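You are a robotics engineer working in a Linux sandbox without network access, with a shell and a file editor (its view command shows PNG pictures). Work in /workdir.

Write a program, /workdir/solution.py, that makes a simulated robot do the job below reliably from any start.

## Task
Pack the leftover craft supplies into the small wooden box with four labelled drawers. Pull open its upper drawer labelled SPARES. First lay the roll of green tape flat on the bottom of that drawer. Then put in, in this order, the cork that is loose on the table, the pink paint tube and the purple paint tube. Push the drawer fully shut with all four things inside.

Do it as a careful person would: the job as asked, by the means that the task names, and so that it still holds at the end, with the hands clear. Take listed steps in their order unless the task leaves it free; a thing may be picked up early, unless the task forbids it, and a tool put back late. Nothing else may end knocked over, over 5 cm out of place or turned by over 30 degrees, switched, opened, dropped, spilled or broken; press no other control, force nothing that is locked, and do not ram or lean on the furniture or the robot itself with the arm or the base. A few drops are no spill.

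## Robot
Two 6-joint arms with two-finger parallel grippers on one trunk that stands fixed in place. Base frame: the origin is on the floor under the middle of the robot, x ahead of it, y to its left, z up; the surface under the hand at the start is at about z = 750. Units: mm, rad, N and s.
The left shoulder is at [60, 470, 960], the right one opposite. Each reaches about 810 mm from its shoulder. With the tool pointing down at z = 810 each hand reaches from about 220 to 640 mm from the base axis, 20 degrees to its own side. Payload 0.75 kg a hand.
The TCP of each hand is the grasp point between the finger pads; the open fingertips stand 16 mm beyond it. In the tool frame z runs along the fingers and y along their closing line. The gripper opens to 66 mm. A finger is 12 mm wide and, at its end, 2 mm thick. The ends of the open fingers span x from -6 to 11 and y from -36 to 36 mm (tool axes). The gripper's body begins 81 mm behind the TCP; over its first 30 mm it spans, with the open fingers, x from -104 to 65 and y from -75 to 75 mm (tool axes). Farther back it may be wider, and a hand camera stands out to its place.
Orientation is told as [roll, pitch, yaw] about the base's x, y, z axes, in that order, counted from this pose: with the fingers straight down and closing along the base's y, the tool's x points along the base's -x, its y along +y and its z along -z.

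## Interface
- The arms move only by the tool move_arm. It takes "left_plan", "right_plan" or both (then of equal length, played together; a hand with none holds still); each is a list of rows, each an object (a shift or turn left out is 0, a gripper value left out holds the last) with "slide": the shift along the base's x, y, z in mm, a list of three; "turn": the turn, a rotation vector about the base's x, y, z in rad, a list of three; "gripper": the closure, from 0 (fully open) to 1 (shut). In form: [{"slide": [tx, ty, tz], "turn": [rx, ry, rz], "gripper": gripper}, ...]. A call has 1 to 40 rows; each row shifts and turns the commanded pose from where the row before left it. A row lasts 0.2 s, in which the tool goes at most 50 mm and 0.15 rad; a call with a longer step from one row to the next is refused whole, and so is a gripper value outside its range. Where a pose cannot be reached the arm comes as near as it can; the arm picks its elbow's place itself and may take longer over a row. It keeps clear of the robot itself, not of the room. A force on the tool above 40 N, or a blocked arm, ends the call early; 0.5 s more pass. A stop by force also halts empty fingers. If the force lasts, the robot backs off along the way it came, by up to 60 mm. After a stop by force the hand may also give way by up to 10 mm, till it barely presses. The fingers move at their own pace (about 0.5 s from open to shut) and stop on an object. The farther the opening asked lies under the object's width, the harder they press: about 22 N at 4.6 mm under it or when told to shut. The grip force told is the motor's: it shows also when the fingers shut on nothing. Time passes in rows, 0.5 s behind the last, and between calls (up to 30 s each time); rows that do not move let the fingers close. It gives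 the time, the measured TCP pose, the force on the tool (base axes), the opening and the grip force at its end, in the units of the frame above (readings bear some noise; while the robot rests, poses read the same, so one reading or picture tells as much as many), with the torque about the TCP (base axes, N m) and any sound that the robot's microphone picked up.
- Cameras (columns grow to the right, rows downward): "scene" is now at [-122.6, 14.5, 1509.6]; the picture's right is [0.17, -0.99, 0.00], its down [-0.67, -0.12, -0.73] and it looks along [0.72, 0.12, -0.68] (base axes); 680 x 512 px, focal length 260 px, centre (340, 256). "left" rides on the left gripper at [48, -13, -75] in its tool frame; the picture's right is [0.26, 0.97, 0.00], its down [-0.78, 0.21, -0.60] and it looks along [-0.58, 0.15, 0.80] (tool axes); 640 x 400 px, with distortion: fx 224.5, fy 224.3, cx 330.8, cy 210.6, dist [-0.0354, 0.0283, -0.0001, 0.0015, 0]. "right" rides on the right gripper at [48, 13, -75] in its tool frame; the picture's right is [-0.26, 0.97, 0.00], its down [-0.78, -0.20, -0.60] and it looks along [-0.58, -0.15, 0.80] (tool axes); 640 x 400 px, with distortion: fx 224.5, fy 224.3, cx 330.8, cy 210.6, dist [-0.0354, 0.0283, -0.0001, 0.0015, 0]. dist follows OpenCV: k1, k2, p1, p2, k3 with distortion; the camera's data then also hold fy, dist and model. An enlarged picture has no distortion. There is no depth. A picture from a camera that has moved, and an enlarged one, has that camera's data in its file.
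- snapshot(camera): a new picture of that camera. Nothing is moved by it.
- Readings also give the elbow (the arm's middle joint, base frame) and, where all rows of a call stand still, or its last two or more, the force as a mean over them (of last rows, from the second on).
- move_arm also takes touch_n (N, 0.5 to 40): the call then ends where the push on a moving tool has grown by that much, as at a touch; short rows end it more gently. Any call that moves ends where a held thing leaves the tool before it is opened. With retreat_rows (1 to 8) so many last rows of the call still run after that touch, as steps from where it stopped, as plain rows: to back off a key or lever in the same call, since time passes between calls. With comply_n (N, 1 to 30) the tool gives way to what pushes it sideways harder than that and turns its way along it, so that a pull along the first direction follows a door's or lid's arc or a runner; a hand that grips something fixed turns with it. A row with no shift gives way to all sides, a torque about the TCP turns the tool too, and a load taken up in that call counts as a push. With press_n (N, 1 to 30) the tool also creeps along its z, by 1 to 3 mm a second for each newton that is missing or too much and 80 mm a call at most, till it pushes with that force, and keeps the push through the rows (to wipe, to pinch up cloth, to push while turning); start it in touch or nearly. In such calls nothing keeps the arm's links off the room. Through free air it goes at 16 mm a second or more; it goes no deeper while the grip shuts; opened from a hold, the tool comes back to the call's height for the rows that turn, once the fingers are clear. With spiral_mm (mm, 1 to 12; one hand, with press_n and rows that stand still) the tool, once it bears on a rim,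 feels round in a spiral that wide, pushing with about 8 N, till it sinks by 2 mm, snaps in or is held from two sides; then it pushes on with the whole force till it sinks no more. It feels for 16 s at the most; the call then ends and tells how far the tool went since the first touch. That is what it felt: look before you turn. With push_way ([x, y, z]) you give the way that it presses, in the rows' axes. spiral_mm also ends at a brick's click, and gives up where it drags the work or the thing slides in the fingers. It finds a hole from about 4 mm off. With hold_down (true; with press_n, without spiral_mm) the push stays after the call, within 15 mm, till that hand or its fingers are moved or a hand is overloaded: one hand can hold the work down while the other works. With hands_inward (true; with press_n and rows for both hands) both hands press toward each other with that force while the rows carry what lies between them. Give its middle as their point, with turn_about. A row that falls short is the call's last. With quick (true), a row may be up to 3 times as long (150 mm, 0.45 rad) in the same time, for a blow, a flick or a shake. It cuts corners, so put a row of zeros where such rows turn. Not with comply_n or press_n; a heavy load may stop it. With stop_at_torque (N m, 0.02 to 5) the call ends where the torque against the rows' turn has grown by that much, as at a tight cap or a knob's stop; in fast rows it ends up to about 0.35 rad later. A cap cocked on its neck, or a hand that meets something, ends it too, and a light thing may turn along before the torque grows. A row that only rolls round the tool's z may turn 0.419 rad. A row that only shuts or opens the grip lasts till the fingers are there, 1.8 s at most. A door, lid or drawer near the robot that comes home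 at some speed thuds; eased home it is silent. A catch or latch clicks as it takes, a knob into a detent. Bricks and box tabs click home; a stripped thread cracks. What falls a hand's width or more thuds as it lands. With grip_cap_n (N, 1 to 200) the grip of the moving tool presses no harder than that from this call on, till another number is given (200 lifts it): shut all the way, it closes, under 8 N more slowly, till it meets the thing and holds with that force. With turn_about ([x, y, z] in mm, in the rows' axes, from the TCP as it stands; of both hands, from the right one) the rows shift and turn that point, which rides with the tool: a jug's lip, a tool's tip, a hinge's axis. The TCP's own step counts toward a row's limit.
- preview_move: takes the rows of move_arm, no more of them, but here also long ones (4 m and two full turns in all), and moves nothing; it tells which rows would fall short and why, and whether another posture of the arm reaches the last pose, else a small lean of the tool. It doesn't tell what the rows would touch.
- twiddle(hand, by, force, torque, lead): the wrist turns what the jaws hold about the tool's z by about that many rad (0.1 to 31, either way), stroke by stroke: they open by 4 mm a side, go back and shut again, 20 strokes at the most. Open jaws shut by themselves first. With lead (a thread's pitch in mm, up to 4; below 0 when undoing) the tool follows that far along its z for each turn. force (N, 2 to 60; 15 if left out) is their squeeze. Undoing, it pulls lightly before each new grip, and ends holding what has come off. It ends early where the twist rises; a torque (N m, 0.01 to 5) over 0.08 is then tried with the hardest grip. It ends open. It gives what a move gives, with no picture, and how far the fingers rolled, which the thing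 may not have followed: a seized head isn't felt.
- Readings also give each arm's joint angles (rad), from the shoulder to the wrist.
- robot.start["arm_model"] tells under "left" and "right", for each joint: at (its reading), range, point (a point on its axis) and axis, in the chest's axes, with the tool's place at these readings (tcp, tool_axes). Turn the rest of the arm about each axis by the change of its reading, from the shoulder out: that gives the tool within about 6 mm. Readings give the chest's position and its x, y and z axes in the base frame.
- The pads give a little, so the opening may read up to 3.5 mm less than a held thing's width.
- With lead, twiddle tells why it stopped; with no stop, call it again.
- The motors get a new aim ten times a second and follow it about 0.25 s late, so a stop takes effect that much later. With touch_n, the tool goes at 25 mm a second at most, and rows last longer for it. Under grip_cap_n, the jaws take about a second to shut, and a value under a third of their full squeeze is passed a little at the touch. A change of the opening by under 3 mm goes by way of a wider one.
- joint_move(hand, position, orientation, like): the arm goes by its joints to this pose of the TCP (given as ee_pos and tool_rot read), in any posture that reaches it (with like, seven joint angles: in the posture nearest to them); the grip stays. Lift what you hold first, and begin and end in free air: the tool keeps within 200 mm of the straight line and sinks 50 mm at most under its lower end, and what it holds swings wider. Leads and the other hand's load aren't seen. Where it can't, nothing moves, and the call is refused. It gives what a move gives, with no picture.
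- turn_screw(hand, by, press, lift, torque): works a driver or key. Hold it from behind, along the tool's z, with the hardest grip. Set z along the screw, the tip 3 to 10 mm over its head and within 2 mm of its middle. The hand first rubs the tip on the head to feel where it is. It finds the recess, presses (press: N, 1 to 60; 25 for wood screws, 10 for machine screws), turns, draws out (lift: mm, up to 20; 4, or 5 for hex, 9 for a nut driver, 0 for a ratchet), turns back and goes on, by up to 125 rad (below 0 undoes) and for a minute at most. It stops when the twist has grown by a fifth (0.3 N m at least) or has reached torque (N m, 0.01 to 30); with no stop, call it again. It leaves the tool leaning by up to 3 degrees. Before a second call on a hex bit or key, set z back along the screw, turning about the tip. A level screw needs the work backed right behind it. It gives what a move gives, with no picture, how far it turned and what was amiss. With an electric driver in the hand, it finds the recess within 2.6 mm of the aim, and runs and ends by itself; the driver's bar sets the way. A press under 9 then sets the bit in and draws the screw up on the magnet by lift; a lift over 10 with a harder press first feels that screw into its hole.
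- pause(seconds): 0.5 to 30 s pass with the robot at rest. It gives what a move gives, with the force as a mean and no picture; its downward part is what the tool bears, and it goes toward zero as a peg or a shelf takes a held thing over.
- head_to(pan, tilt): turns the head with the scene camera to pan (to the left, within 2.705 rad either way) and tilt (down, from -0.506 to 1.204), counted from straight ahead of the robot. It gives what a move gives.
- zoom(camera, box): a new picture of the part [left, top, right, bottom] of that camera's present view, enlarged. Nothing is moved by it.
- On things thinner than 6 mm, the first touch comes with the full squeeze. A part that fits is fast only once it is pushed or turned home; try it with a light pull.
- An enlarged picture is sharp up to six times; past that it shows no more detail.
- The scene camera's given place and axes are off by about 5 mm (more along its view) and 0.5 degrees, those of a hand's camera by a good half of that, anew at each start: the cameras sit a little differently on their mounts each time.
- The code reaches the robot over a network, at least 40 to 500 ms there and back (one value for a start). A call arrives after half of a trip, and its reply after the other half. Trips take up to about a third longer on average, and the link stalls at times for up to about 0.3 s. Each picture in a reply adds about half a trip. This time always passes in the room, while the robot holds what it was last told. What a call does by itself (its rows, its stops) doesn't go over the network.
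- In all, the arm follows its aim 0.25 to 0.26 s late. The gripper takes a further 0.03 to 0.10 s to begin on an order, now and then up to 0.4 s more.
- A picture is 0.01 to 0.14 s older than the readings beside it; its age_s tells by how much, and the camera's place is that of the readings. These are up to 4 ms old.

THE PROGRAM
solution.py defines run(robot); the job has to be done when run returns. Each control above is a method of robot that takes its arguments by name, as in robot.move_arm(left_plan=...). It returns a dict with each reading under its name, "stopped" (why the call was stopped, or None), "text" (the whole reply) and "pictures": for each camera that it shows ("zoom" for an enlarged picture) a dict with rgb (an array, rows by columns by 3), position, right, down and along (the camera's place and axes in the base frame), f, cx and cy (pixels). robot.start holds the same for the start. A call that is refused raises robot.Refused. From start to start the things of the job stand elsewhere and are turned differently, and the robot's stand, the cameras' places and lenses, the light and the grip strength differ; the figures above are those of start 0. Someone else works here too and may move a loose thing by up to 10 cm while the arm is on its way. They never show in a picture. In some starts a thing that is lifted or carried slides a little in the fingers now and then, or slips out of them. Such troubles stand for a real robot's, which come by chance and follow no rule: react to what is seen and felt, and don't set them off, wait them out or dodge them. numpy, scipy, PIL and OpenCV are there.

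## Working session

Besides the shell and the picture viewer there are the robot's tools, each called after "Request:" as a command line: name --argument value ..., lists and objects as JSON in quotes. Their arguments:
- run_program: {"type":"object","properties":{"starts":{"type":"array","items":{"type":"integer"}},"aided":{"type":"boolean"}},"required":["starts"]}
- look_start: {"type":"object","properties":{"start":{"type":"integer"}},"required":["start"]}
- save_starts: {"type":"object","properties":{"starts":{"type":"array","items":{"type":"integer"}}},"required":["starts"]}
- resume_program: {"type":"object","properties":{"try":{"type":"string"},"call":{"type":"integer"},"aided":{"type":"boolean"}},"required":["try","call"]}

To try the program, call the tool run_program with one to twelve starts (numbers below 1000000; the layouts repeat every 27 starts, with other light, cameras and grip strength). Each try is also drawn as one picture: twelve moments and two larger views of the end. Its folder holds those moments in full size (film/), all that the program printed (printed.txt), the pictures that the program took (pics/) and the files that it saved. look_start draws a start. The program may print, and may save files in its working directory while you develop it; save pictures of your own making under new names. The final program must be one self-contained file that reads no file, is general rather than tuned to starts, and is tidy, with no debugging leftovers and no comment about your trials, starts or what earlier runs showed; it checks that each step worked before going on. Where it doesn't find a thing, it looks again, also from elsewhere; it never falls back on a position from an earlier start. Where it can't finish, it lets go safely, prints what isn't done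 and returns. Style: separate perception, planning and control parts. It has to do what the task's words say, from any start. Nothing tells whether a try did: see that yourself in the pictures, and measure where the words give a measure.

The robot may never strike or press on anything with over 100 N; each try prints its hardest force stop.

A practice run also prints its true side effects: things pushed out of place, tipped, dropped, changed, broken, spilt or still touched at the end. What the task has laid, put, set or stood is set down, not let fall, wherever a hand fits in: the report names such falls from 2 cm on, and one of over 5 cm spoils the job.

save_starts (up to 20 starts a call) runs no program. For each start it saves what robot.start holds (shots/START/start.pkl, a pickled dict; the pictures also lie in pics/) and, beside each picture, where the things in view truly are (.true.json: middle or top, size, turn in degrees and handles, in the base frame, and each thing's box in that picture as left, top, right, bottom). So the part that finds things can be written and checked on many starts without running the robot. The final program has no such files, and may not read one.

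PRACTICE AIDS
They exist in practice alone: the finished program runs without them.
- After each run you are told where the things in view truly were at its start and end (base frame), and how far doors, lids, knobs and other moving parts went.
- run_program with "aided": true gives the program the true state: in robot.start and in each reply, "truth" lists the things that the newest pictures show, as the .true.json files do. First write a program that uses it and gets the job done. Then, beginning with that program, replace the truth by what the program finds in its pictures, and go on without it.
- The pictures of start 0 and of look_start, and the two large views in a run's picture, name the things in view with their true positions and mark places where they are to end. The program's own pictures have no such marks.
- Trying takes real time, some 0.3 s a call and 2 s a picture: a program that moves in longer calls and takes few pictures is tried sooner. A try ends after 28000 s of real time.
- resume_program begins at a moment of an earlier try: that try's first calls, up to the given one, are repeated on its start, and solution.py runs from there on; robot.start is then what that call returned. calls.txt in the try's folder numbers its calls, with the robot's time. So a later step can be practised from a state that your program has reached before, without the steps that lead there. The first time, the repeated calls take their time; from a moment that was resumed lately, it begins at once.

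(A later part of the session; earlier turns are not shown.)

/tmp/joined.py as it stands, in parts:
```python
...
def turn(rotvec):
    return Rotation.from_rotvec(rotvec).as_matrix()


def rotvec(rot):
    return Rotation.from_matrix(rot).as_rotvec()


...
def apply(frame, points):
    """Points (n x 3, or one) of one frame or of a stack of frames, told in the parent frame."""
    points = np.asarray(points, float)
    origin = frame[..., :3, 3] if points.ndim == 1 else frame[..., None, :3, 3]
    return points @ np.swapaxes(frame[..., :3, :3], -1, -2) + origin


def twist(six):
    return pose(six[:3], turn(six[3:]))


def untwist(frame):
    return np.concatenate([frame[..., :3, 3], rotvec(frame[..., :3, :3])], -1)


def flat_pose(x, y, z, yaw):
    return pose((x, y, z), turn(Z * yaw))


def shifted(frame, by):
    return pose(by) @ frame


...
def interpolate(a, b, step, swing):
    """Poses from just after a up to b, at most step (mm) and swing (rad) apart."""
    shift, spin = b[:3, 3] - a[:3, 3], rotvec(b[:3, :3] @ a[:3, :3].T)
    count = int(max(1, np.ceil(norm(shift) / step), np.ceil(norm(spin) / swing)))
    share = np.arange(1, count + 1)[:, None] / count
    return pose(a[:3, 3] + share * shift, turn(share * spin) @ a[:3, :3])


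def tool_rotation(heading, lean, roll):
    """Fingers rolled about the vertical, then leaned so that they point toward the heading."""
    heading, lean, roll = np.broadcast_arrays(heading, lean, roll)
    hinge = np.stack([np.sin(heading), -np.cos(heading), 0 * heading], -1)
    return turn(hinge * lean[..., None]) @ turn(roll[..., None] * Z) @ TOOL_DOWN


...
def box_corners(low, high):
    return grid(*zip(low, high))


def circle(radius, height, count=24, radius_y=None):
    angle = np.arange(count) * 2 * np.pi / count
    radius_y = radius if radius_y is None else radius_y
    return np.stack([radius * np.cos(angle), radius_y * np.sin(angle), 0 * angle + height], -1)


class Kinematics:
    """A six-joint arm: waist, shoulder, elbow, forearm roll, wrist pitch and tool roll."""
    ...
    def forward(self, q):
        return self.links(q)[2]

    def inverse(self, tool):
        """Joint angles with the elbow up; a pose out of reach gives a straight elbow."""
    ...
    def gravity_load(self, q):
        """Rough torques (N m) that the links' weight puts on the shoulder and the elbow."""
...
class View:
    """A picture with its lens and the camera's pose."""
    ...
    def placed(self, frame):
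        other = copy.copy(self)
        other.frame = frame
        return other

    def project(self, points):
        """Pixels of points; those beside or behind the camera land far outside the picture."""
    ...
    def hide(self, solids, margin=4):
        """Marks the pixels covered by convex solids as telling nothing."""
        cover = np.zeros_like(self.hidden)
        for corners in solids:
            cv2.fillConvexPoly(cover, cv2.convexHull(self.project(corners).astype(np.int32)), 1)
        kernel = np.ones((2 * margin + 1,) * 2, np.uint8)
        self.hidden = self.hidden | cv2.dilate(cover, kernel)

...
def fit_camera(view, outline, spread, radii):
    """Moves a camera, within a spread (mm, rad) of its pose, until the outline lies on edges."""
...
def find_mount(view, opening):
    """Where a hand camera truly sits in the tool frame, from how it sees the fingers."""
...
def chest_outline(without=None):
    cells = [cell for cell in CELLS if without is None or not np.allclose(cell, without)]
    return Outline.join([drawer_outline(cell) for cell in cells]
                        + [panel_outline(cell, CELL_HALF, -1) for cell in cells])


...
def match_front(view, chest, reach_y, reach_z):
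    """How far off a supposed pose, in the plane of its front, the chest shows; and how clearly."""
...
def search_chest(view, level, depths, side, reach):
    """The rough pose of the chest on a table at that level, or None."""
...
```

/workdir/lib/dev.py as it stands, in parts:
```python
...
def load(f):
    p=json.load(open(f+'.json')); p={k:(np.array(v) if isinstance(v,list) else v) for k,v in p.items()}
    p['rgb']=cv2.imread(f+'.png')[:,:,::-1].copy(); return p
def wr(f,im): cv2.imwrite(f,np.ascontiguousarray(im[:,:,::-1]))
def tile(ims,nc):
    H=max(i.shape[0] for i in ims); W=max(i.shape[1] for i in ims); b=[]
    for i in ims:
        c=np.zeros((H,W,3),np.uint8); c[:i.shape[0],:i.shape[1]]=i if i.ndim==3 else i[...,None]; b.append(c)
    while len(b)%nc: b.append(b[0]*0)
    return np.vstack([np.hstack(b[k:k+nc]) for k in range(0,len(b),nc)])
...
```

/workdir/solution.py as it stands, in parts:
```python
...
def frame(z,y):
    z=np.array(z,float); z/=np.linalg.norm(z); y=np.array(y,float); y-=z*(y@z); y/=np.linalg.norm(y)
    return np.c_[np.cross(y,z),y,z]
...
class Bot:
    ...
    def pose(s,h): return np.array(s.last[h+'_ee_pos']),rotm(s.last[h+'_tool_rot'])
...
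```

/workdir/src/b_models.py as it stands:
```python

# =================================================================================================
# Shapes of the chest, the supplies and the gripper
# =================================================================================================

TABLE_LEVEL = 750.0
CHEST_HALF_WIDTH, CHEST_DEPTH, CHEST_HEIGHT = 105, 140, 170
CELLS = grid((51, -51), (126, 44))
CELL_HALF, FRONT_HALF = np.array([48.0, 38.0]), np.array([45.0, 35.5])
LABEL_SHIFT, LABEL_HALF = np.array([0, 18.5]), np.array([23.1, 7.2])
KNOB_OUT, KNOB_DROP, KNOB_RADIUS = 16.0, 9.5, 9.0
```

```bash
cd /workdir; cat > src/d_calibration.py <<'E'

# =================================================================================================
# Perception: calibration of the arms
# =================================================================================================

class Calibration:
    """Ties the arms' readings to the world, from hand pictures of the chest.

    The unknowns are the chest's pose in the base frame, and for each arm an offset of every joint
    and a small twist of its camera about the fingertips.
    """

    ARM_SPREAD = np.concatenate([deg([0.6, 0.4, 0.5, 1.6, 1.1, 1.8]), [0.4] * 3, deg([0.25] * 3)])
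    SPREAD = np.concatenate([[12, 12, 1.5, deg(2)], ARM_SPREAD, ARM_SPREAD])
    SCATTER = np.diag(np.repeat([0.5, deg(0.12)], 3) ** 2)

    def __init__(self, kinematics, mounts):
        self.kinematics, self.mounts = kinematics, mounts
        self.chest_guess = np.eye(4)
        self.values = np.zeros(len(self.SPREAD))
        self.sightings = []

    def base(self):
        return inv(self.chest_guess @ flat_pose(*self.values[:4]))

    def _arm(self, hand):
        return self.values[4:].reshape(2, 2, 6)[HANDS.index(hand)]

    def tool(self, hand, joints):
        return self.base() @ self.kinematics[hand].forward(joints + self._arm(hand)[0])

    def camera(self, hand, joints):
        return self.tool(hand, joints) @ twist(self._arm(hand)[1]) @ self.mounts[hand]

    def joints(self, hand, tool):
        """The joint readings at which the tool truly has that pose."""
        return self.kinematics[hand].inverse(inv(self.base()) @ tool) - self._arm(hand)[0]

    def add(self, hand, joints, fit):
        weight = np.linalg.cholesky(inv(fit.covariance + self.SCATTER)).T
        self.sightings.append((hand, joints, fit.frame, weight))
        self.values = least_squares(self._misfit, self.values, x_scale=self.SPREAD,
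                                    loss="soft_l1", f_scale=2).x

    def _misfit(self, values):
        self.values = values
        return np.concatenate([values / self.SPREAD] + [
            weight @ untwist(inv(seen) @ self.camera(hand, joints))
            for hand, joints, seen, weight in self.sightings])

E
cat > src/h_control.py <<'E'

# =================================================================================================
# Control: arms and cameras
# =================================================================================================

class Link:
    """Calls the robot and keeps its newest readings."""

    def __init__(self, robot):
        self.robot, self.readings = robot, dict(robot.start)

    def call(self, control, **arguments):
        reply = getattr(self.robot, control)(**arguments)
        self.readings.update(reply)
        return reply

    def read_tool(self, hand):
        rot = Rotation.from_euler("xyz", self.readings[hand + "_tool_rot"]).as_matrix()
        return pose(self.readings[hand + "_ee_pos"], rot @ TOOL_DOWN)


class Arm:
    """Leads a soft arm along a path, commanding ahead by what friction and sag hold it back."""

    REVERSAL = np.array([2, 1.5, 4, 6, 6, 6]) / 1000
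    LEARNING = 0.4

    def __init__(self, hand, link, calibration):
        self.hand, self.link, self.calibration = hand, link, calibration
        self.kinematics = calibration.kinematics[hand]
        self.bias, self.sense = np.zeros(6), np.zeros(6)
        self.commanded = pose(link.read_tool(hand)[:3, 3], TOOL_DOWN)

    @property
    def joints(self):
        return self.kinematics.inverse(self.link.read_tool(self.hand))

    @property
    def tool(self):
        return self.calibration.tool(self.hand, self.joints)

    @property
    def opening(self):
        return self.link.readings[self.hand + "_gripper_width"]

    def _lag(self, joints):
        shoulder, elbow = self.kinematics.gravity_load(joints)
        sag = np.array([0, 10.4 - 4.7 * shoulder, 3.8 * elbow - 13.7, 0, 0, 0])
        friction = np.array([2.4, 12.2 + 1.35 * shoulder, 6.5, 2, 4, 2])
        return self.bias + (sag + friction * self.sense) / 1000

    def _rows(self, path):
        rows, before = [], self.joints
        for joints in path:
            self.sense = np.clip(self.sense + (joints - before) / self.REVERSAL, -1, 1)
            for aim in interpolate(self.commanded,
                                   self.kinematics.forward(joints + self._lag(joints)), 48, 0.14):
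                rows.append({"slide": list(aim[:3, 3] - self.commanded[:3, 3]),
                             "turn": list(rotvec(aim[:3, :3] @ self.commanded[:3, :3].T))})
                self.commanded = aim
            before = joints
        return rows

    def _send(self, rows, **options):
        for first in range(0, len(rows), 40):
            plan = {self.hand + "_plan": rows[first:first + 40]}
            stopped = self.link.call("move_arm", **plan, **options)["stopped"]
            if stopped:
                self.sense[:] = 0
                self.commanded = self.kinematics.forward(self.joints + self._lag(self.joints))
                return stopped
        return None

    def follow(self, poses, free=True):
        """Goes through world poses, one a row. Returns why it was stopped, or None."""
        path = self.calibration.joints(self.hand, np.asarray(poses))
        stopped = self._send(self._rows(path))
        if free and not stopped:
            self.bias += self.LEARNING * (path[-1] - self.joints) * np.abs(self.sense)
        return stopped

    def go(self, target, step=35, free=True):
        return self.follow(interpolate(self.tool, target, step, step * 0.0035), free)

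    def set_opening(self, opening, **options):
        closure = float(np.clip(1 - opening / FULL_OPENING, 0, 1))
        return self._send([{"gripper": closure}], **options)

E
echo "FULL_OPENING = 66.0" >> src/b_models.py
cat > /tmp/exp.py <<'E'
import pickle,time
np.set_printoptions(precision=1,suppress=True,linewidth=250)
class Rig:
    def __init__(s,robot):
        s.link=Link(robot); st=robot.start; s.log=[]
        kin={h:Kinematics(st['arm_model'][h],np.array(st['chest position'])) for h in HANDS}
        s.given={}; mounts={}
        for h in HANDS:
            v=View(st['pictures'][h]); s.given[h]=inv(s.link.read_tool(h))@v.frame
            m=find_mount(v.placed(s.given[h]),st[h+'_gripper_width'])
            print(h,'mount',None if m is None else m[:3,3]-s.given[h][:3,3])
            mounts[h]=s.given[h] if m is None else m
        s.cal=Calibration(kin,mounts); s.arms={h:Arm(h,s.link,s.cal) for h in HANDS}
    def keep(s,tag,cam,p,v):
        s.log.append(dict(tag=tag,cam=cam,pic=p,frame=v.frame,rd={k:x for k,x in s.link.readings.items() if k not in('pictures','text')},tools={h:a.tool for h,a in s.arms.items()},base=s.cal.base()))
    def hand(s,h,tag=''):
        p=s.link.call('snapshot',camera=h)['pictures'][h]; v=View(p)
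        q=s.cal.kinematics[h].inverse(v.frame@inv(s.given[h])); v=v.placed(s.cal.camera(h,q)); s.keep(tag,h,p,v); return v,q
    def zoom(s,P,half,tag=''):
        u,w=s.scene.project(P); p=s.link.call('zoom',camera='scene',box=[int(u-half),int(w-half*.753),int(u+half),int(w+half*.753)])['pictures']['zoom']
        v=View(p).placed(s.scene.frame); s.keep(tag,'zoom',p,v); return v
    def go(s,h,T,step=35,free=True,tag=''):
        a=s.arms[h]; r=a.go(T,step,free); e=a.tool
        print(h[0],tag,T[:3,3],'err',e[:3,3]-T[:3,3],np.degrees(rotvec(e[:3,:3]@T[:3,:3].T)),'F',s.link.readings[h+'_force'],'w',a.opening,'el %.2f'%a.joints[2],r or '')
        return r
    def save(s): pickle.dump(s.log,open('log.pkl','wb'))
    def setup(s):
        for h,sg in zip(HANDS,(1,-1)): s.go(h,pose((300,520*sg,1080),turn(Z*0)@TOOL_DOWN),40)
        s.link.call('head_to',pan=0.05,tilt=0.8)
        s.scene=View(s.link.call('snapshot',camera='scene')['pictures']['scene'])
        v=s.zoom((470,50,780),s.scene.focal[0]*.43,'over')
        c=search_chest(v,750,[450,550,650],50,250); print('chest',c[:3,3])
        v=s.zoom(apply(c,(-30,0,90)),57,'chest')
        v=v.placed(inv(c)@v.frame); sh,sc=match_front(v,np.eye(4),30,30); v=v.placed(shifted(v.frame,-sh))
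        f=fit_camera(v,chest_outline(),(10,deg(.6)),(5,3,2)); print('scene fit',sh,sc,f.share)
        s.cal.chest_guess=c; s.scene=s.scene.placed(f.frame)
    def sight(s,h,without=None,first=False):
        v,q=s.hand(h,'cal'); v0=v.frame
        if first:
            sh,sc=match_front(v,np.eye(4),40,30); v=v.placed(shifted(v.frame,-sh))
        w=s.arms[h].opening; T=v.frame@inv(s.cal.mounts[h])
        v.hide([apply(T,np.array([(-1,w/2,16),(8.4,w/2,16),(8.4,w/2+3,16),(-21,w/2+5,-38),(-21,w/2+25,-38),(20,w/2+25,-38),(20,w/2+5,-38),(-28,w/2+6,-53),(26,w/2+27,-53),(26,w/2+6,-53)])*[1,k,1]) for k in(1,-1)])
        f=fit_camera(v,chest_outline(without),(12,deg(3)) if first else (5,deg(1.5)),(10,6,3,2) if first else (6,3,2))
        if f is None: print('no fit'); return
        if f.share>.6: s.cal.add(h,q,f)
        d=lambda F:(lambda t:np.r_[t[:3],np.degrees(t[3:])])(untwist(inv(f.frame)@F))
        print('  sight %d %.2f'%(f.matched,f.share),'before',d(v0),'after',d(s.cal.camera(h,q)))
    def calibrate(s,h):
        sg=1 if h=='left' else -1; K=np.array([-16,-51,116.5])
        for i,(o,a,b,c) in enumerate((([-200,120*sg+40,30],0,0,-20*sg),([-140,60*sg+40,-20],-30*sg,20,-10*sg),([-70,0,70],-45*sg,30,-40*sg),([-90,0,10],0,50,0),([-50,0,5],0,50,0))):
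            s.go(h,pose(K+o,tool_rotation(*deg([a,b,c])))); s.sight(h,first=i<2)
E
cat > /tmp/main.py <<'E'
def run(robot):
    r=Rig(robot)
    try:
        r.setup(); h='right'; r.calibrate(h); a=r.arms[h]
        print('base',inv(r.cal.base())[:3,3],np.degrees(r.cal.values[4:].reshape(2,2,6)[1,0]))
        K=np.array([-16,-51,116.5]); R=tool_rotation(0,deg(55),0); G=pose(K-R@[3,0,8],R)
        a.set_opening(36); print(a.opening)
        r.go(h,shifted(G,-R[:,2]*15),10); r.go(h,G,5); r.hand(h,'knob')
        a.set_opening(0); print(a.opening); r.hand(h,'held')
        for d in (20,50,80,92,98):
            r.go(h,shifted(G,-X*d),5,False)
        r.hand(h,'pulled')
        a.set_opening(36); r.go(h,shifted(G,-X*98-R[:,2]*30),10); a.set_opening(66)
        for P,R in(((-120,-51,200),tool_rotation(0,deg(20),0)),((-50,-51,215),tool_rotation(deg(40),deg(25),deg(20))),((-30,-51,225),tool_rotation(deg(50),deg(20),deg(90))),((-60,-180,160),tool_rotation(deg(80),deg(35),deg(80)))):
            r.go(h,pose(P,R)); r.hand(h,'inside')
        r.go(h,pose((-200,-400,300),TOOL_DOWN))
        r.zoom((-40,-30,100),57,'open')
    finally: r.save()
E
cat > lib/mk.sh <<'E'
#!/bin/sh
cat /workdir/src/*.py "$@" > /workdir/solution.py
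E
chmod +x lib/mk.sh; cp /tmp/exp.py lib/rig.py; lib/mk.sh lib/rig.py /tmp/main.py; python3 -c "import solution"; python3 - <<'E'
import json
for k in range(27):
    t=json.load(open(f'/workdir/shots/{k}/pics/000_scene.true.json'))['things']; d={x['name']:x.get('centre',x.get('top')) for x in t}
    print(k,[d.get(n) and [int(v) for v in d.get(n)[:2]] for n in('mini drawer chest','insulating tape','bottle cork','pink paint tube','purple paint tube')])
E
```

```text
0 [[600, 100], [312, 169], [388, 124], [484, -99], [454, -190]]
1 [[600, 50], [370, 315], [429, 239], [484, -149], [454, -240]]
2 [None, [417, 363], [496, 244], [534, -149], [504, -240]]
3 [None, [399, 324], [480, 144], [534, -149], [503, -240]]
4 [None, [308, 203], [515, 139], [534, -99], [504, -190]]
5 [[600, 0], [379, 108], [438, 162], [484, -199], [454, -290]]
6 [None, [393, 269], [468, 160], [534, -149], [503, -240]]
7 [[600, 50], [316, 78], [435, 253], [484, -149], [453, -240]]
8 [[550, 50], [326, 160], [414, 161], [434, -149], [403, -240]]
9 [[600, 0], [262, 180], [457, 219], [484, -199], [454, -290]]
10 [None, [338, 231], [495, 52], [534, -149], [504, -240]]
11 [[600, 50], [385, 118], [350, 190], [484, -149], [453, -240]]
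12 [[600, 0], [346, 140], [361, 238], [484, -199], [453, -290]]
13 [[600, 50], [275, 202], [411, 269], [484, -149], [453, -240]]
14 [[550, 100], [240, 302], [387, 130], [434, -99], [404, -190]]
15 [[600, 50], [288, 217], [490, 179], [484, -149], [454, -240]]
16 [[600, 50], [303, 221], [382, 310], [484, -149], [454, -240]]
17 [[600, 50], [262, 295], [460, 95], [484, -149], [453, -240]]
18 [[600, 50], [414, 205], [319, 160], [484, -149], [453, -240]]
19 [[600, 100], [281, 313], [418, 349], [484, -99], [454, -190]]
20 [[600, 50], [256, 243], [438, 240], [484, -149], [454, -240]]
21 [[600, 100], [319, 227], [438, 374], [484, -99], [454, -190]]
22 [[600, 50], [376, 315], [320, 121], [484, -149], [453, -240]]
23 [None, [317, 260], [396, 234], [534, -99], [504, -190]]
24 [[600, 50], [359, 290], [466, 138], [484, -149], [453, -240]]
25 [[600, 50], [374, 357], [383, 163], [484, -149], [453, -240]]
26 [[600, 0], [382, 179], [482, 129], [484, -199], [454, -290]]
```

Request:
run_program --starts '[5]' --aided true

```text
start 5: the program ran to its end; ended at 50 s after 41 calls; force stops 0; side effects: none; picture: runs/009_start5/film.png
truly, at the start (base frame, mm): spares drawer middle [594.0, -51.0, 867.0], slid to 0.0 (shut 0.0, open 95.0); insulating tape middle [379.0, 108.0, 759.0], turned -3.0 degrees; bottle cork middle [438.0, 162.0, 766.0], turned 61.0 degrees; pink paint tube middle [484.0, -199.0, 754.0], turned -90.0 degrees; purple paint tube middle [454.0, -290.0, 755.0], turned -90.0 degrees; pink paint tube cap middle [440.0, -199.0, 757.0], turned -90.0 degrees; purple paint tube cap middle [409.0, -290.0, 758.0], turned -90.0 degrees; tubes drawer middle [594.0, 51.0, 867.0], slid to 0.0 (shut 0.0, open 95.0); mini drawer chest middle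 [600.0, 0.0, 835.0], turned -90.0 degrees; sticks drawer middle [594.0, -51.0, 785.0], slid to 0.0 (shut 0.0, open 95.0); kitchen scale tare button middle [522.0, 221.0, 769.0], slid to -0.0 (shut 0.0, open 2.0); corks drawer middle [594.0, 51.0, 785.0], slid to 0.0 (shut 0.0, open 95.0)
truly, at the end (base frame, mm): spares drawer middle [498.0, -50.0, 867.0], slid to 95.0 (shut 0.0, open 95.0); insulating tape middle [379.0, 108.0, 759.0], turned -3.0 degrees; mini spares top [500.0, -50.0, 844.0], turned -90.0 degrees; bottle cork middle [438.0, 162.0, 766.0], turned 61.0 degrees; pink paint tube middle [484.0, -199.0, 754.0], turned -90.0 degrees; purple paint tube middle [454.0, -290.0, 755.0], turned -90.0 degrees; purple paint tube cap middle [409.0, -290.0, 758.0], turned -90.0 degrees; yellow sand jar lid middle [545.0, -375.0, 755.0], turned -90.0 degrees; pink paint tube cap middle [440.0, -199.0, 757.0], turned -90.0 degrees; yellow sand jar middle [625.0, -435.0, 789.0], turned -98.0 degrees
truly, parts that move: spares drawer slides from 0 (shut) to 95 (open) mm: 0 at the start, 0 to 95 on the way, 95 at the end; tubes drawer slides from 0 (shut) to 95 (open) mm: 0 at the start, 0 to 0.1 on the way, 0.1 at the end; sticks drawer slides from 0 (shut) to 95 (open) mm: 0 at the start, 0 to 0.2 on the way, 0.2 at the end; kitchen scale tare button slides from 0 (shut) to 2 (open) mm: -0 at the start, -0 to -0 on the way, -0 at the end; corks drawer slides from 0 (shut) to 95 (open) mm: 0 at the start, 0 to 0 on the way, 0 at the end
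1, -7.1] w 66.1 el 1.86 
r  [ 300. -520. 1080.] err [-0.5  0.8  2. ] [0.3 0.4 0.2] F [-2.0, 0.9, 3.0] w 66.0 el 1.87 
chest [533.3 -12.6 750. ]
scene fit [-0. -1. -1.] 0.65745443 0.8869047619047619
r  [-216.  -131.   146.5] err [ 0.6 -3.2  3.5] [ 0.4 -0.3 -0.2] F [-6.6, -9.6, 0.3] w 66.0 el 1.74 
  sight 298 0.81 before [ 4.7  0.6  3.6  0.6  2.4 -6.8] after [-0.2  0.7 -0.1  0.1  0.  -0.1]
r  [-156.   -71.    96.5] err [-2.4  0.3  4.2] [0.2 0.2 0.1] F [-4.4, -7.6, 3.8] w 66.0 el 1.64 
  sight 325 0.88 before [-2.6  1.   2.3 -0.8 -0.1 -0.5] after [-0.8 -0.5  0.2 -0.3  0.2 -0. ]
r  [-86.  -51.  186.5] err [-1.9  0.4 -0.8] [-0.1  0.3 -0.3] F [-11.1, -12.0, -1.8] w 66.0 el 1.42 
  sight 429 0.91 before [ 1.1  1.3 -0.3  0.6 -0.   0.1] after [ 0.3  0.4 -0.1  0.2 -0.1 -0. ]
r  [-106.   -51.   126.5] err [-1.3  0.4  0.3] [0.1 0.4 0.7] F [-6.7, -14.0, 2.4] w 66.0 el 1.54 
  sight 370 1.00 before [-0.3 -0.6  0.3 -0.8 -0.2  0.2] after [-0.6 -0.8 -0.4 -0.3  0.   0.1]
r  [-66.  -51.  121.5] err [-1.2 -0.2  0.6] [-0.3 -0.1  0.5] F [-9.2, -13.0, 3.3] w 66.0 el 1.43 
  sight 361 0.96 before [-0.2  0.8 -0.5 -0.   0.   0. ] after [-0.1  0.5 -0.3 -0.   0.   0. ]
base [536.9   2.4 748.4] [-0.2 -0.1  0.3  1.3 -2.3  5.7]
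36.2
r  [-33.1 -51.  132.1] err [-1.2 -1.1 -0.7] [0.1 0.4 0.2] F [-10.3, -13.5, 4.0] w 36.2 el 1.36 
r  [-20.8 -51.  123.5] err [-1.4  0.9  0.3] [0.4 0.2 0.2] F [-10.9, -13.7, 4.5] w 36.2 el 1.32 
16.6
r  [-40.8 -51.  123.5] err [ 1.   0.6 -0.3] [ 0.3 -0.2  0. ] F [12.4, 16.5, -8.6] w 16.6 el 1.38 
r  [-70.8 -51.  123.5] err [ 1.   1.  -0.2] [ 0.2 -0.  -0.1] F [11.2, 17.2, -8.9] w 16.6 el 1.47 
r  [-100.8  -51.   123.5] err [ 1.9  1.2 -0.1] [-0.1 -0.1 -0.4] F [10.7, 15.7, -8.5] w 16.6 el 1.53 
r  [-112.8  -51.   123.5] err [ 0.9  1.1 -0.1] [-0.  -0.1 -0.3] F [9.7, 16.8, -8.4] w 16.6 el 1.57 
r  [-118.8  -51.   123.5] err [ 1.6  0.4 -0. ] [-0.1 -0.1 -0.1] F [9.7, 18.1, -10.1] w 16.6 el 1.58 
r  [-143.4  -51.   140.8] err [1.4 2.9 4.6] [ 0.5 -0.6 -0.1] F [6.7, 13.7, -7.1] w 35.8 el 1.62 
r  [-120.  -51.  200.] err [-0.2  1.  -3. ] [-0.6 -0.2  0.1] F [-12.3, -16.5, -3.1] w 65.6 el 1.13 
r  [-50. -51. 215.] err [-0.7  0.1 -2.2] [-0.2  0.4 -0.2] F [-15.3, -14.5, -3.4] w 65.6 el 1.07 
r  [-30. -51. 225.] err [ 1.2 -1.2  0.3] [ 0.2  0.8 -0.1] F [-21.2, -18.4, -7.0] w 65.6 el 0.73 
r  [ -60. -180.  160.] err [ 0.4 -2.4  3.4] [-0.2 -0.1  0. ] F [14.3, 8.1, -2.2] w 65.6 el 1.66 
r  [-200. -400.  300.] err [2.2 2.2 2.1] [ 0.2 -0.   0.5] F [-0.6, 1.1, -8.2] w 65.6 el 1.85
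```

```bash
cd /workdir; head -3 runs/009_start5/printed.txt; ls runs/009_start5/pics/*.png | xargs -n1 basename | tr '\n' ' '; python3 - <<'E'
exec(open('lib/dev.py').read())
L=pickle.load(open('runs/009_start5/log.pkl','rb'))
print([e['tag'] for e in L])
wr('view/m.png',tile([e['pic']['rgb'] for e in L[7:]],2))
E
```

```text
left mount [ 1.4 -2.2 -1.8]
right mount [-0.3  4.7 -5.8]
l  [ 300.  520. 1080.] err [-1.7 -0.5  6.3] [-0.6  0.7 -0.1] F [-8.8, -2.1, -7.1] w 66.1 el 1.86 
000_left.png 000_right.png 000_scene.png 005_scene.png 006_zoom.png 007_zoom.png 009_right.png 012_right.png 014_right.png 016_right.png 019_right.png 023_right.png 026_right.png 033_right.png 039_right.png 041_right.png 044_right.png 046_right.png 049_zoom.png ['over', 'chest', 'cal', 'cal', 'cal', 'cal', 'cal', 'knob', 'held', 'pulled', 'inside', 'inside', 'inside', 'inside', 'open']
```

View /workdir/view/m.png

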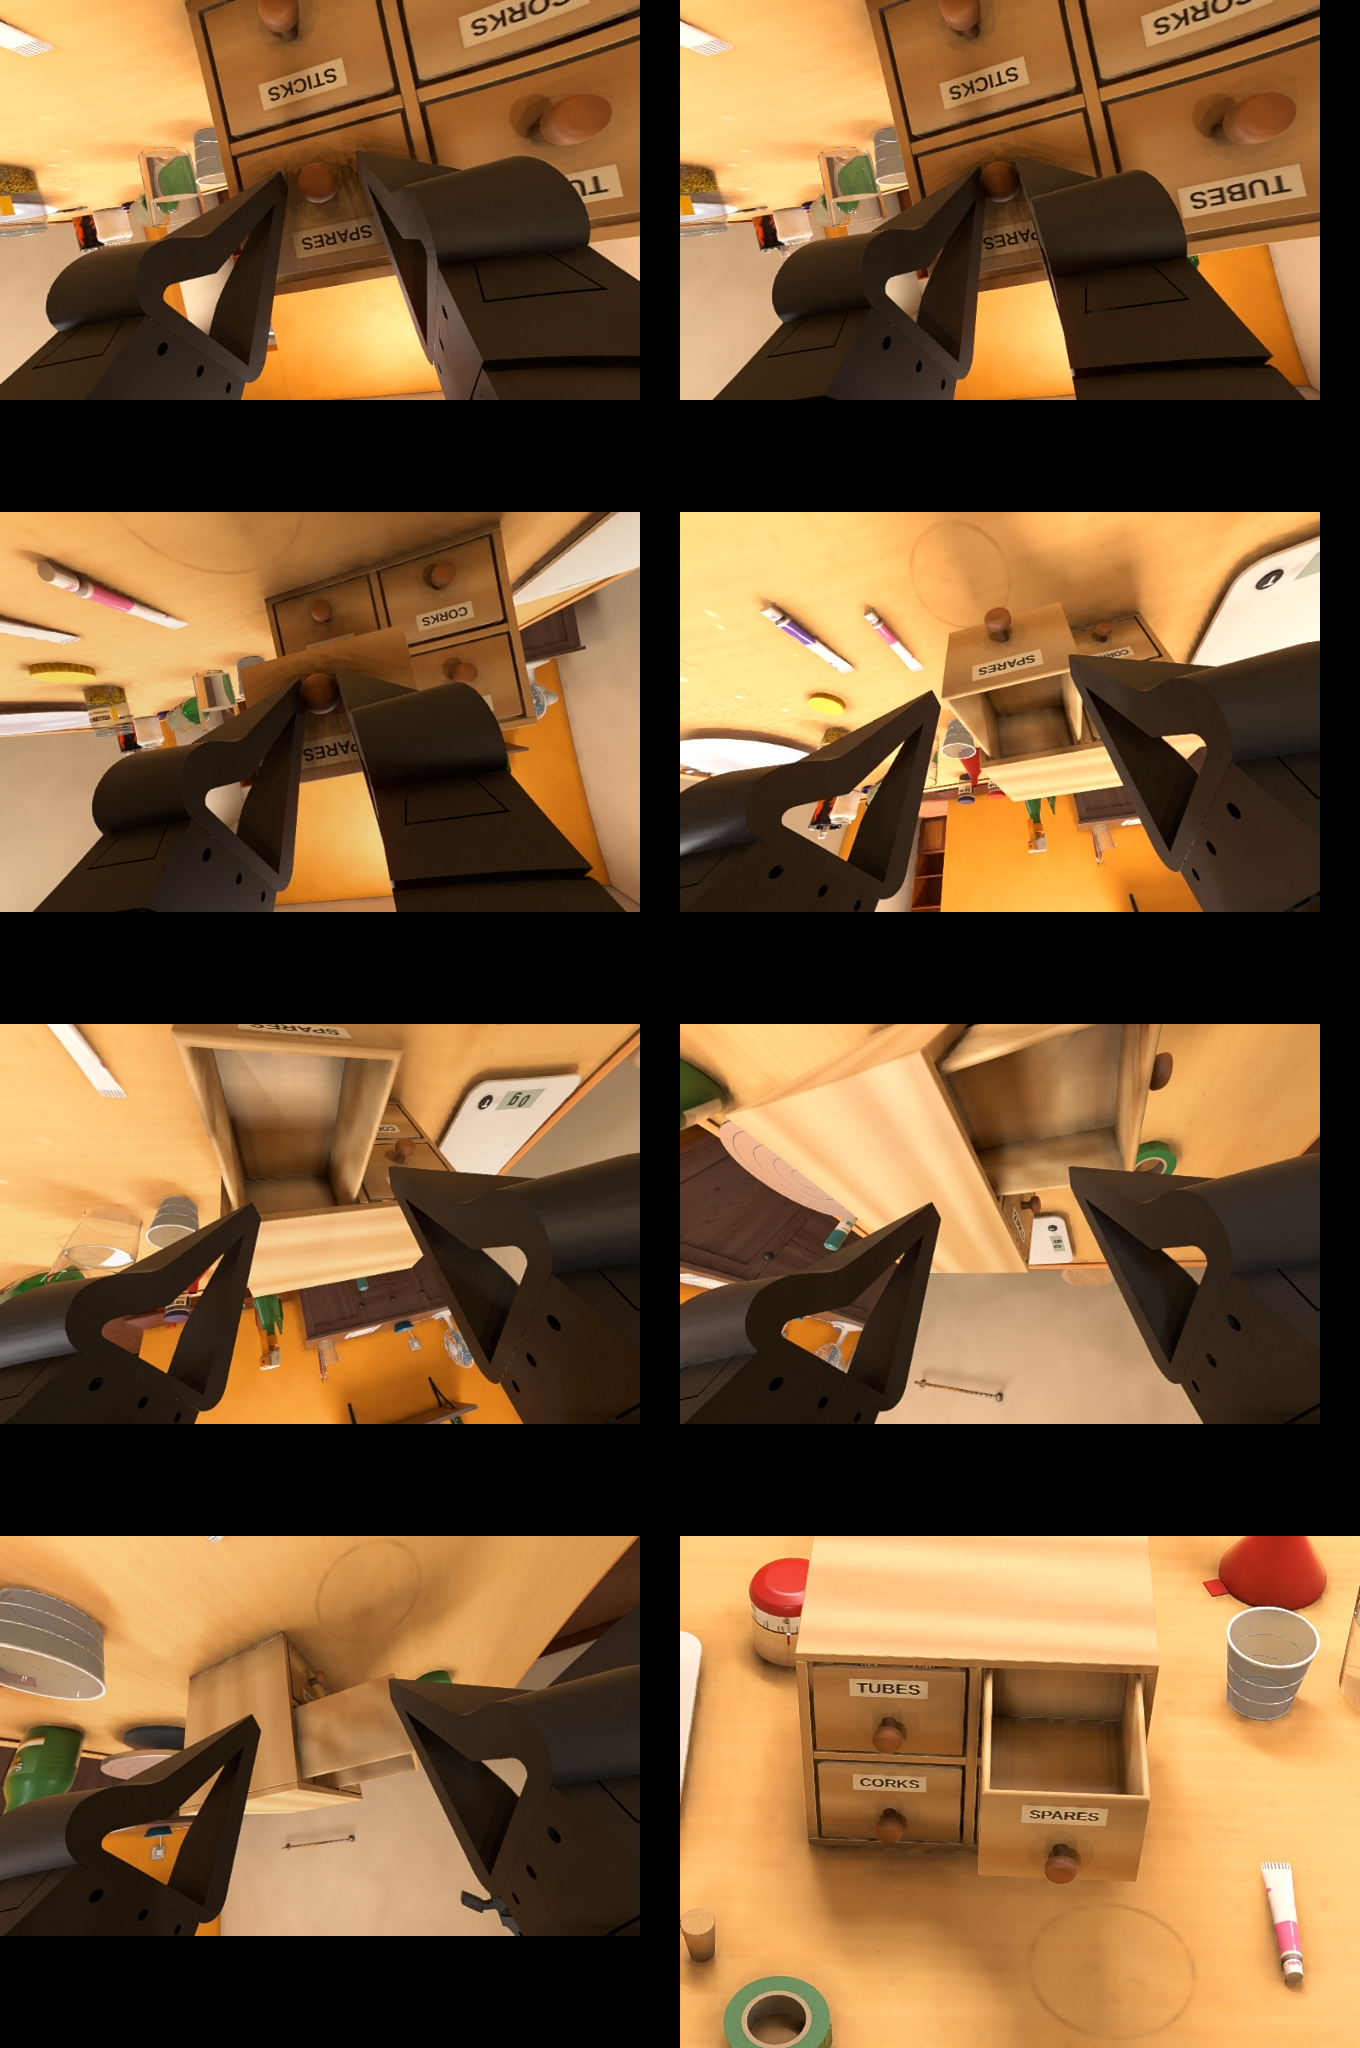

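```bash
cd /workdir; cat > /tmp/t.py <<'E'
exec(open('lib/dev.py').read())
L=pickle.load(open('runs/009_start5/log.pkl','rb'))
def draw(v,segs,sc,box=None):
    im=cv2.resize(v.rgb,None,fx=sc,fy=sc,interpolation=cv2.INTER_CUBIC)
    for a,b,c in segs:
        P=(v.project(np.linspace(a,b,30))+.5)*sc-.5
        for p in P: cv2.circle(im,tuple(np.round(p).astype(int)),1,c,-1)
    return im if box is None else im[box[1]*sc:box[3]*sc,box[0]*sc:box[2]*sc]
def boxe(lo,hi,c):
    C=box_corners(lo,hi); return [(C[i],C[j],c) for i in range(8) for j in range(i) if (C[i]!=C[j]).sum()==1]
o=np.array([-96,-50.3,0])
segs=boxe(o+[0,-45,90.5],o+[128,45,160.3],(255,0,0))+boxe(o+[5,-41,94],o+[124,41,160.3],(0,0,255))
ims=[]
for i,box in((11,(130,0,480,260)),(12,(170,0,520,260)),(13,(160,70,510,330))):
    v=View(L[i]['pic']).placed(L[i]['frame']); ims.append(draw(v,segs,3,box))
v=View(L[14]['pic']).placed(L[14]['frame']); ims.append(draw(v,segs,3,(200,100,550,360)))
wr('view/m.png',tile(ims,2))
E
python3 /tmp/t.py
```

```text
(no output)
```

View /workdir/view/m.png

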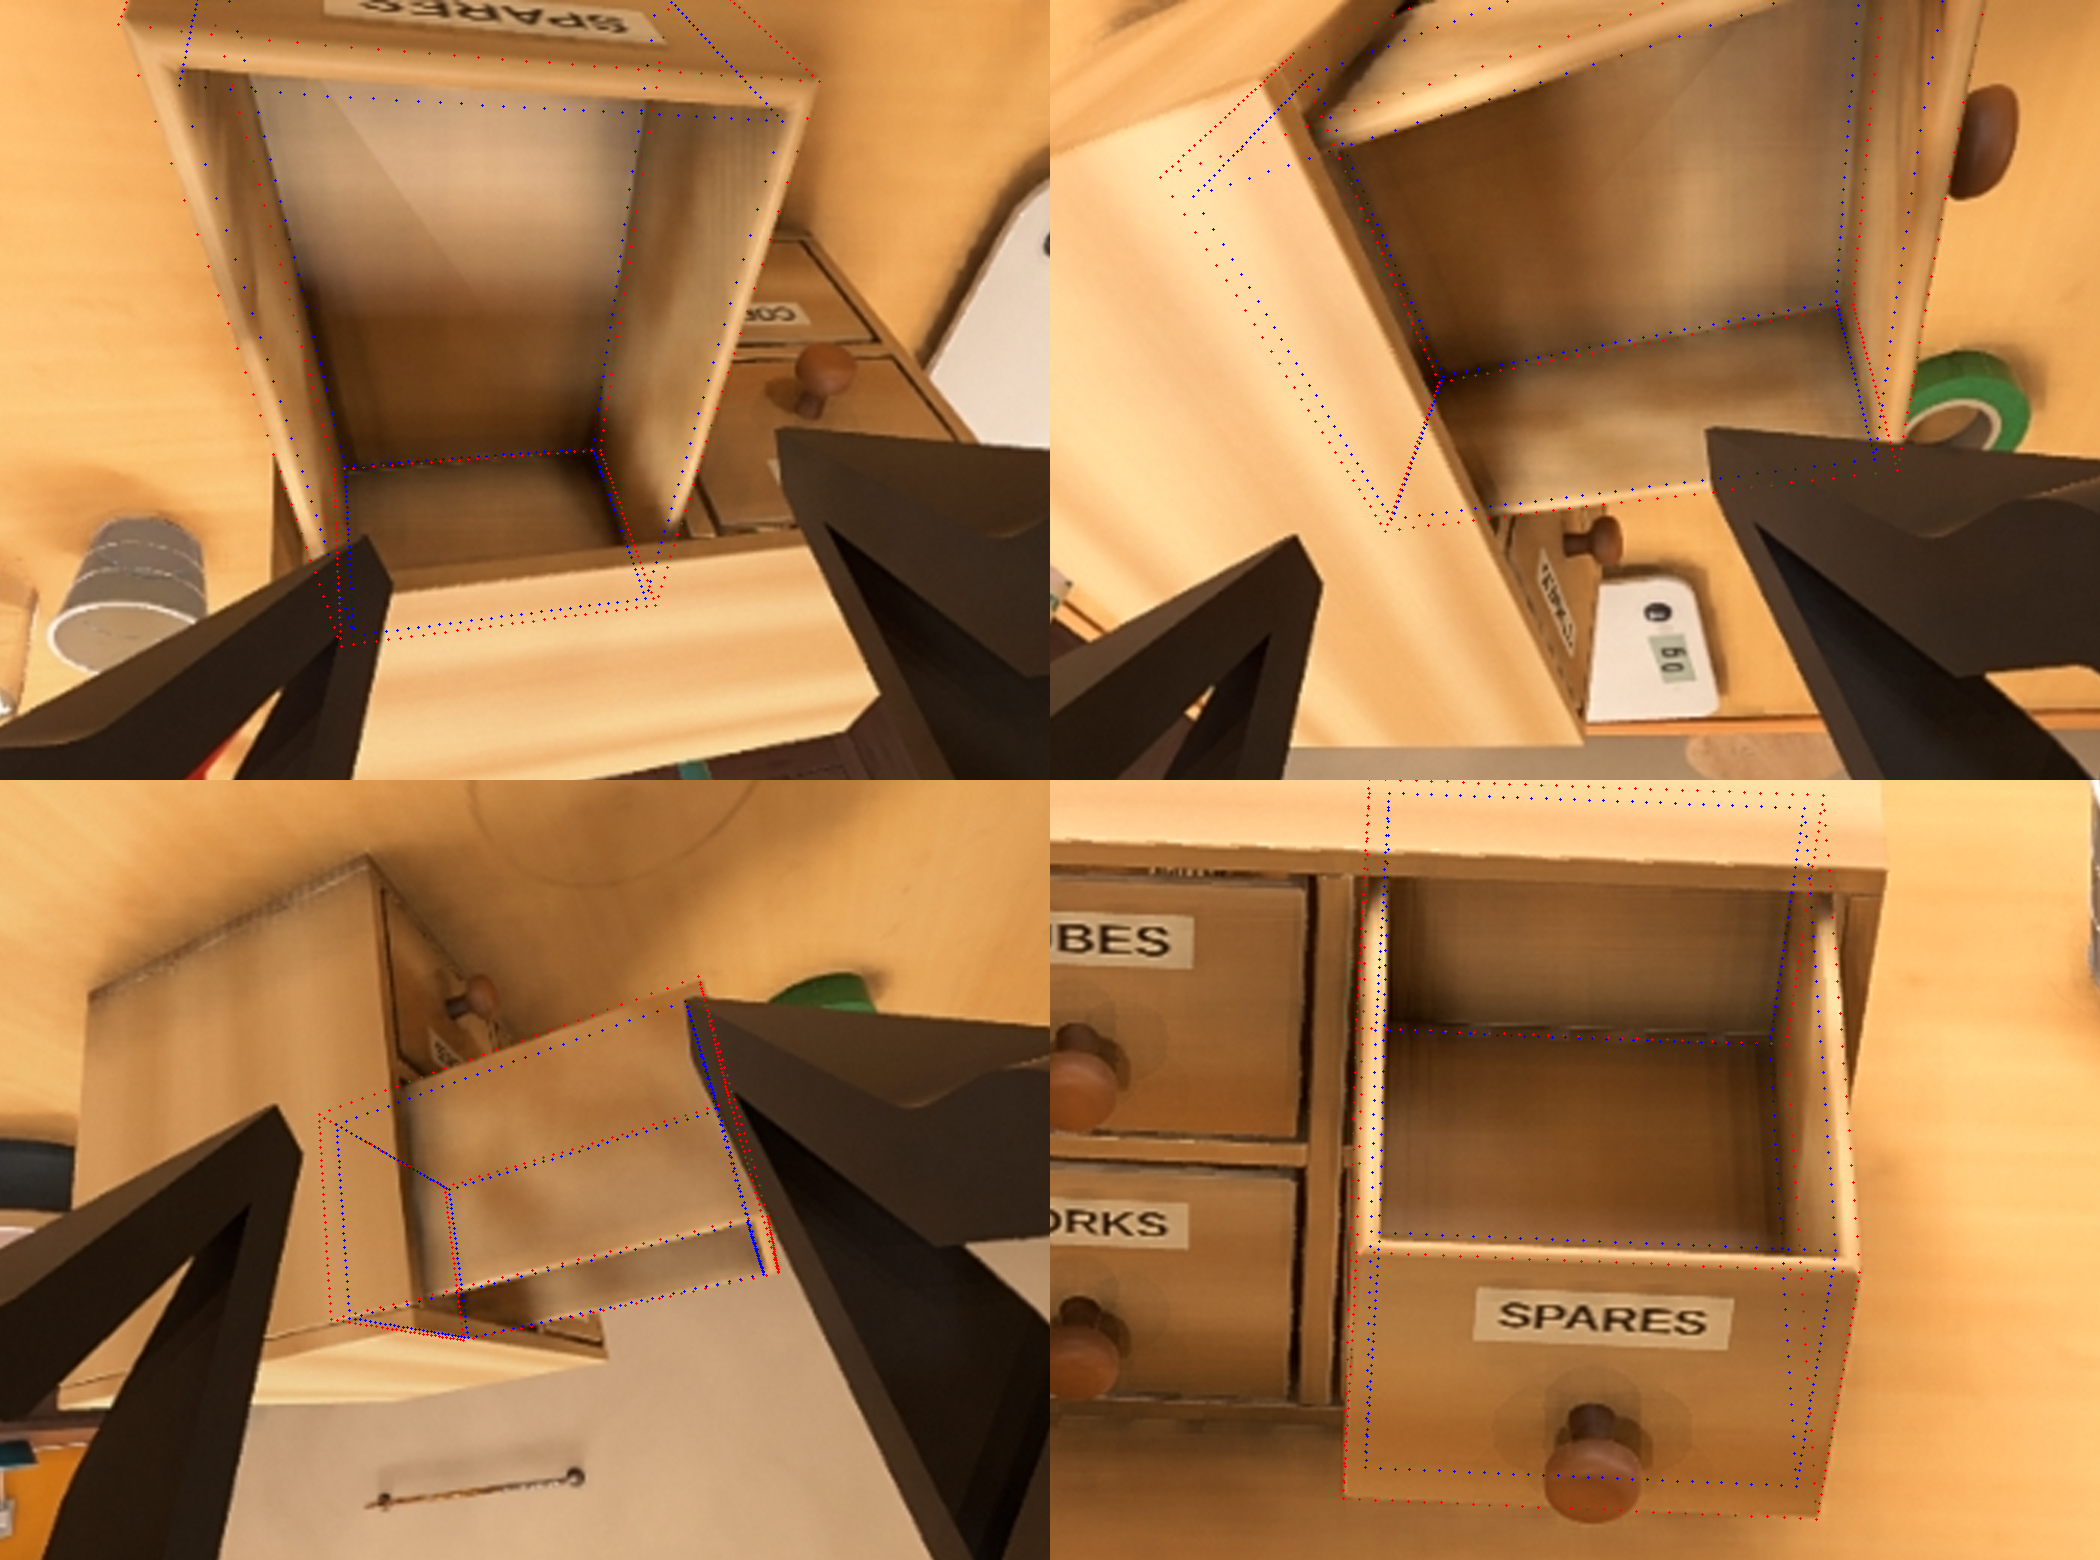

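```bash
cd /workdir; cat > /tmp/main.py <<'E'
def truth(r,name):
    for t in r.link.readings['truth']:
        if t['name']==name: return np.array(t['centre'])
def run(robot):
    r=Rig(robot)
    try:
        r.setup(); T={n:truth(r,n) for n in('mini drawer chest',)}
        r.link.call('snapshot',camera='scene')
        T={n:truth(r,n) for n in('mini drawer chest','insulating tape','bottle cork','pink paint tube','purple paint tube')}
        W=lambda n:T[n]-T['mini drawer chest']+[70,0,85]
        for h,sg,names in(('right',-1,('pink paint tube','purple paint tube')),('left',1,('bottle cork','insulating tape'))):
            r.calibrate(h)
            r.go(h,pose((-150,100*sg-30,200),TOOL_DOWN))
            for n in names:
                P=W(n); print(n,P)
                for off,hd,ln,ro in((70,0,0,0),(30,0,0,0),(60,-40*sg,25,-40*sg),(45,-60*sg,20,-90*sg)):
                    R=tool_rotation(*deg([hd,ln,ro])); r.go(h,pose(P+Z*15-R[:,2]*off,R)); r.hand(h,n)
                r.go(h,pose(P+Z*150,R))
            r.go(h,pose((-230,520*sg,330),TOOL_DOWN))
        print('base',inv(r.cal.base())[:3,3],np.degrees(r.cal.values[4:].reshape(2,2,6)[:,0]))
        for n in T: r.zoom(W(n),57,n)
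    finally: r.save()
E
sed -i "s/^        print(h\[0\],tag,T/        if r or tag or norm(e[:3,3]-T[:3,3])>5: print(h[0],tag,T/" lib/rig.py; lib/mk.sh lib/rig.py /tmp/main.py
```

```text
(no output)
```

Request:
run_program --starts '[1]' --aided true

```text
start 1: the program crashed; ended at 23 s after 18 calls; force stops 0; side effects: none; picture: runs/010_start1/film.png
truly, at the start (base frame, mm): spares drawer middle [594.0, -1.0, 867.0], slid to 0.0 (shut 0.0, open 95.0); insulating tape middle [370.0, 315.0, 759.0], turned 125.0 degrees; bottle cork middle [429.0, 239.0, 766.0], turned -152.0 degrees; pink paint tube middle [484.0, -149.0, 754.0], turned -90.0 degrees; purple paint tube middle [454.0, -240.0, 755.0], turned -90.0 degrees; tubes drawer middle [594.0, 101.0, 867.0], slid to 0.0 (shut 0.0, open 95.0); pink paint tube cap middle [440.0, -149.0, 757.0], turned -90.0 degrees; purple paint tube cap middle [409.0, -240.0, 758.0], turned -90.0 degrees; mini drawer chest middle [600.0, 50.0, 835.0], turned -90.0 degrees; kitchen scale tare button middle [522.0, 271.0, 769.0], slid to -0.0 (shut 0.0, open 2.0); corks drawer middle [594.0, 101.0, 785.0], slid to 0.0 (shut 0.0, open 95.0)
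truly, at the end (base frame, mm): spares drawer middle [594.0, -1.0, 867.0], slid to 0.0 (shut 0.0, open 95.0); insulating tape middle [370.0, 315.0, 759.0], turned 125.0 degrees; bottle cork middle [429.0, 239.0, 766.0], turned -152.0 degrees; pink paint tube middle [484.0, -149.0, 754.0], turned -90.0 degrees; purple paint tube middle [454.0, -240.0, 755.0], turned -90.0 degrees; pink paint tube cap middle [440.0, -149.0, 757.0], turned -90.0 degrees; purple paint tube cap middle [409.0, -240.0, 758.0], turned -90.0 degrees; sticks drawer middle [594.0, -1.0, 785.0], slid to 0.0 (shut 0.0, open 95.0); mini drawer chest middle [600.0, 50.0, 835.0], turned -90.0 degrees; orange paint tube middle [594.0, 81.0, 850.0], turned -90.0 degrees; tubes drawer middle [594.0, 101.0, 867.0], slid to 0.0 (shut 0.0, open 95.0); green paint tube middle [594.0, 121.0, 849.0], turned -90.0 degrees; bottle cork middle [570.0, 121.0, 779.0], turned -90.0 degrees; corks drawer middle [594.0, 101.0, 785.0], slid to 0.0 (shut 0.0, open 95.0); yellow sand jar lid middle [545.0, -325.0, 755.0], turned -90.0 degrees; mixing cup middle [685.0, -155.0, 780.0], turned -90.0 degrees
truly, parts that move: spares drawer slides from 0 (shut) to 95 (open) mm: 0 at the start, 0 to 0 on the way, 0 at the end; tubes drawer slides from 0 (shut) to 95 (open) mm: 0 at the start, 0 to 0 on the way, 0 at the end; kitchen scale tare button slides from 0 (shut) to 2 (open) mm: -0 at the start, -0 to -0 on the way, -0 at the end; corks drawer slides from 0 (shut) to 95 (open) mm: 0 at the start, 0 to 0 on the way, 0 at the end; sticks drawer slides from 0 (shut) to 95 (open) mm: 0 at the start, 0 to 0 on the way, 0 at the end
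left mount [-2.2  2.8  6. ]
right mount [-1.9 -0.7  5.6]
chest [521.1  49.  750. ]
scene fit [-0. -1. -1.] 0.62042713 0.9246031746031746
r  [-216.  -131.   146.5] err [-2.4 -2.7  6.9] [ 0.7 -0.3 -0. ] F [-9.7, -15.5, -2.7] w 66.1 el 1.54 
  sight 366 0.91 before [-1.1  3.1  9.9  0.6  1.1  2.6] after [-1.  -0.9  1.1 -0.2  0.2 -0.1]
  sight 342 0.92 before [ 0.8  1.3  1.4 -0.3 -0.4  0.1] after [ 0.8 -0.4  0.2 -0.2 -0.1  0.2]
  sight 406 0.85 before [ 1.4  0.5  0.4  0.2 -0.  -0. ] after [ 0.5  0.2  0.2  0.  -0.  -0.1]
  sight 384 0.98 before [-1.6 -1.8  1.1 -0.6  0.1  0. ] after [-1.2 -1.4  0.2 -0.4  0.2  0.1]
  sight 328 0.88 before [-0.2  0.3  0.2  0.   0.1  0.1] after [-0.2  0.2  0.2  0.   0.1  0.1]
r  [-150. -130.  200.] err [2.  1.5 5.5] [ 0.3 -0.7 -0. ] F [-3.1, -3.5, -8.3] w 66.1 el 1.16 
Traceback (most recent call last):
  File "solution.py", line 626, in run
    P=W(n); print(n,P)
  File "solution.py", line 621, in <lambda>
    W=lambda n:T[n]-T['mini drawer chest']+[70,0,85]
               ~~~~^~~~~~~~~~~~~~~~~~~~~~~
TypeError: unsupported operand type(s) for -: 'float' and 'NoneType'
```

```bash
cd /workdir; python3 - <<'E'
s=open('/tmp/main.py').read()
s=s.replace("r.link.readings['truth']","r.link.robot.start['truth']").replace("        r.link.call('snapshot',camera='scene')\n","")
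open('/tmp/main.py','w').write(s)
E
lib/mk.sh lib/rig.py /tmp/main.py
```

```text
(no output)
```

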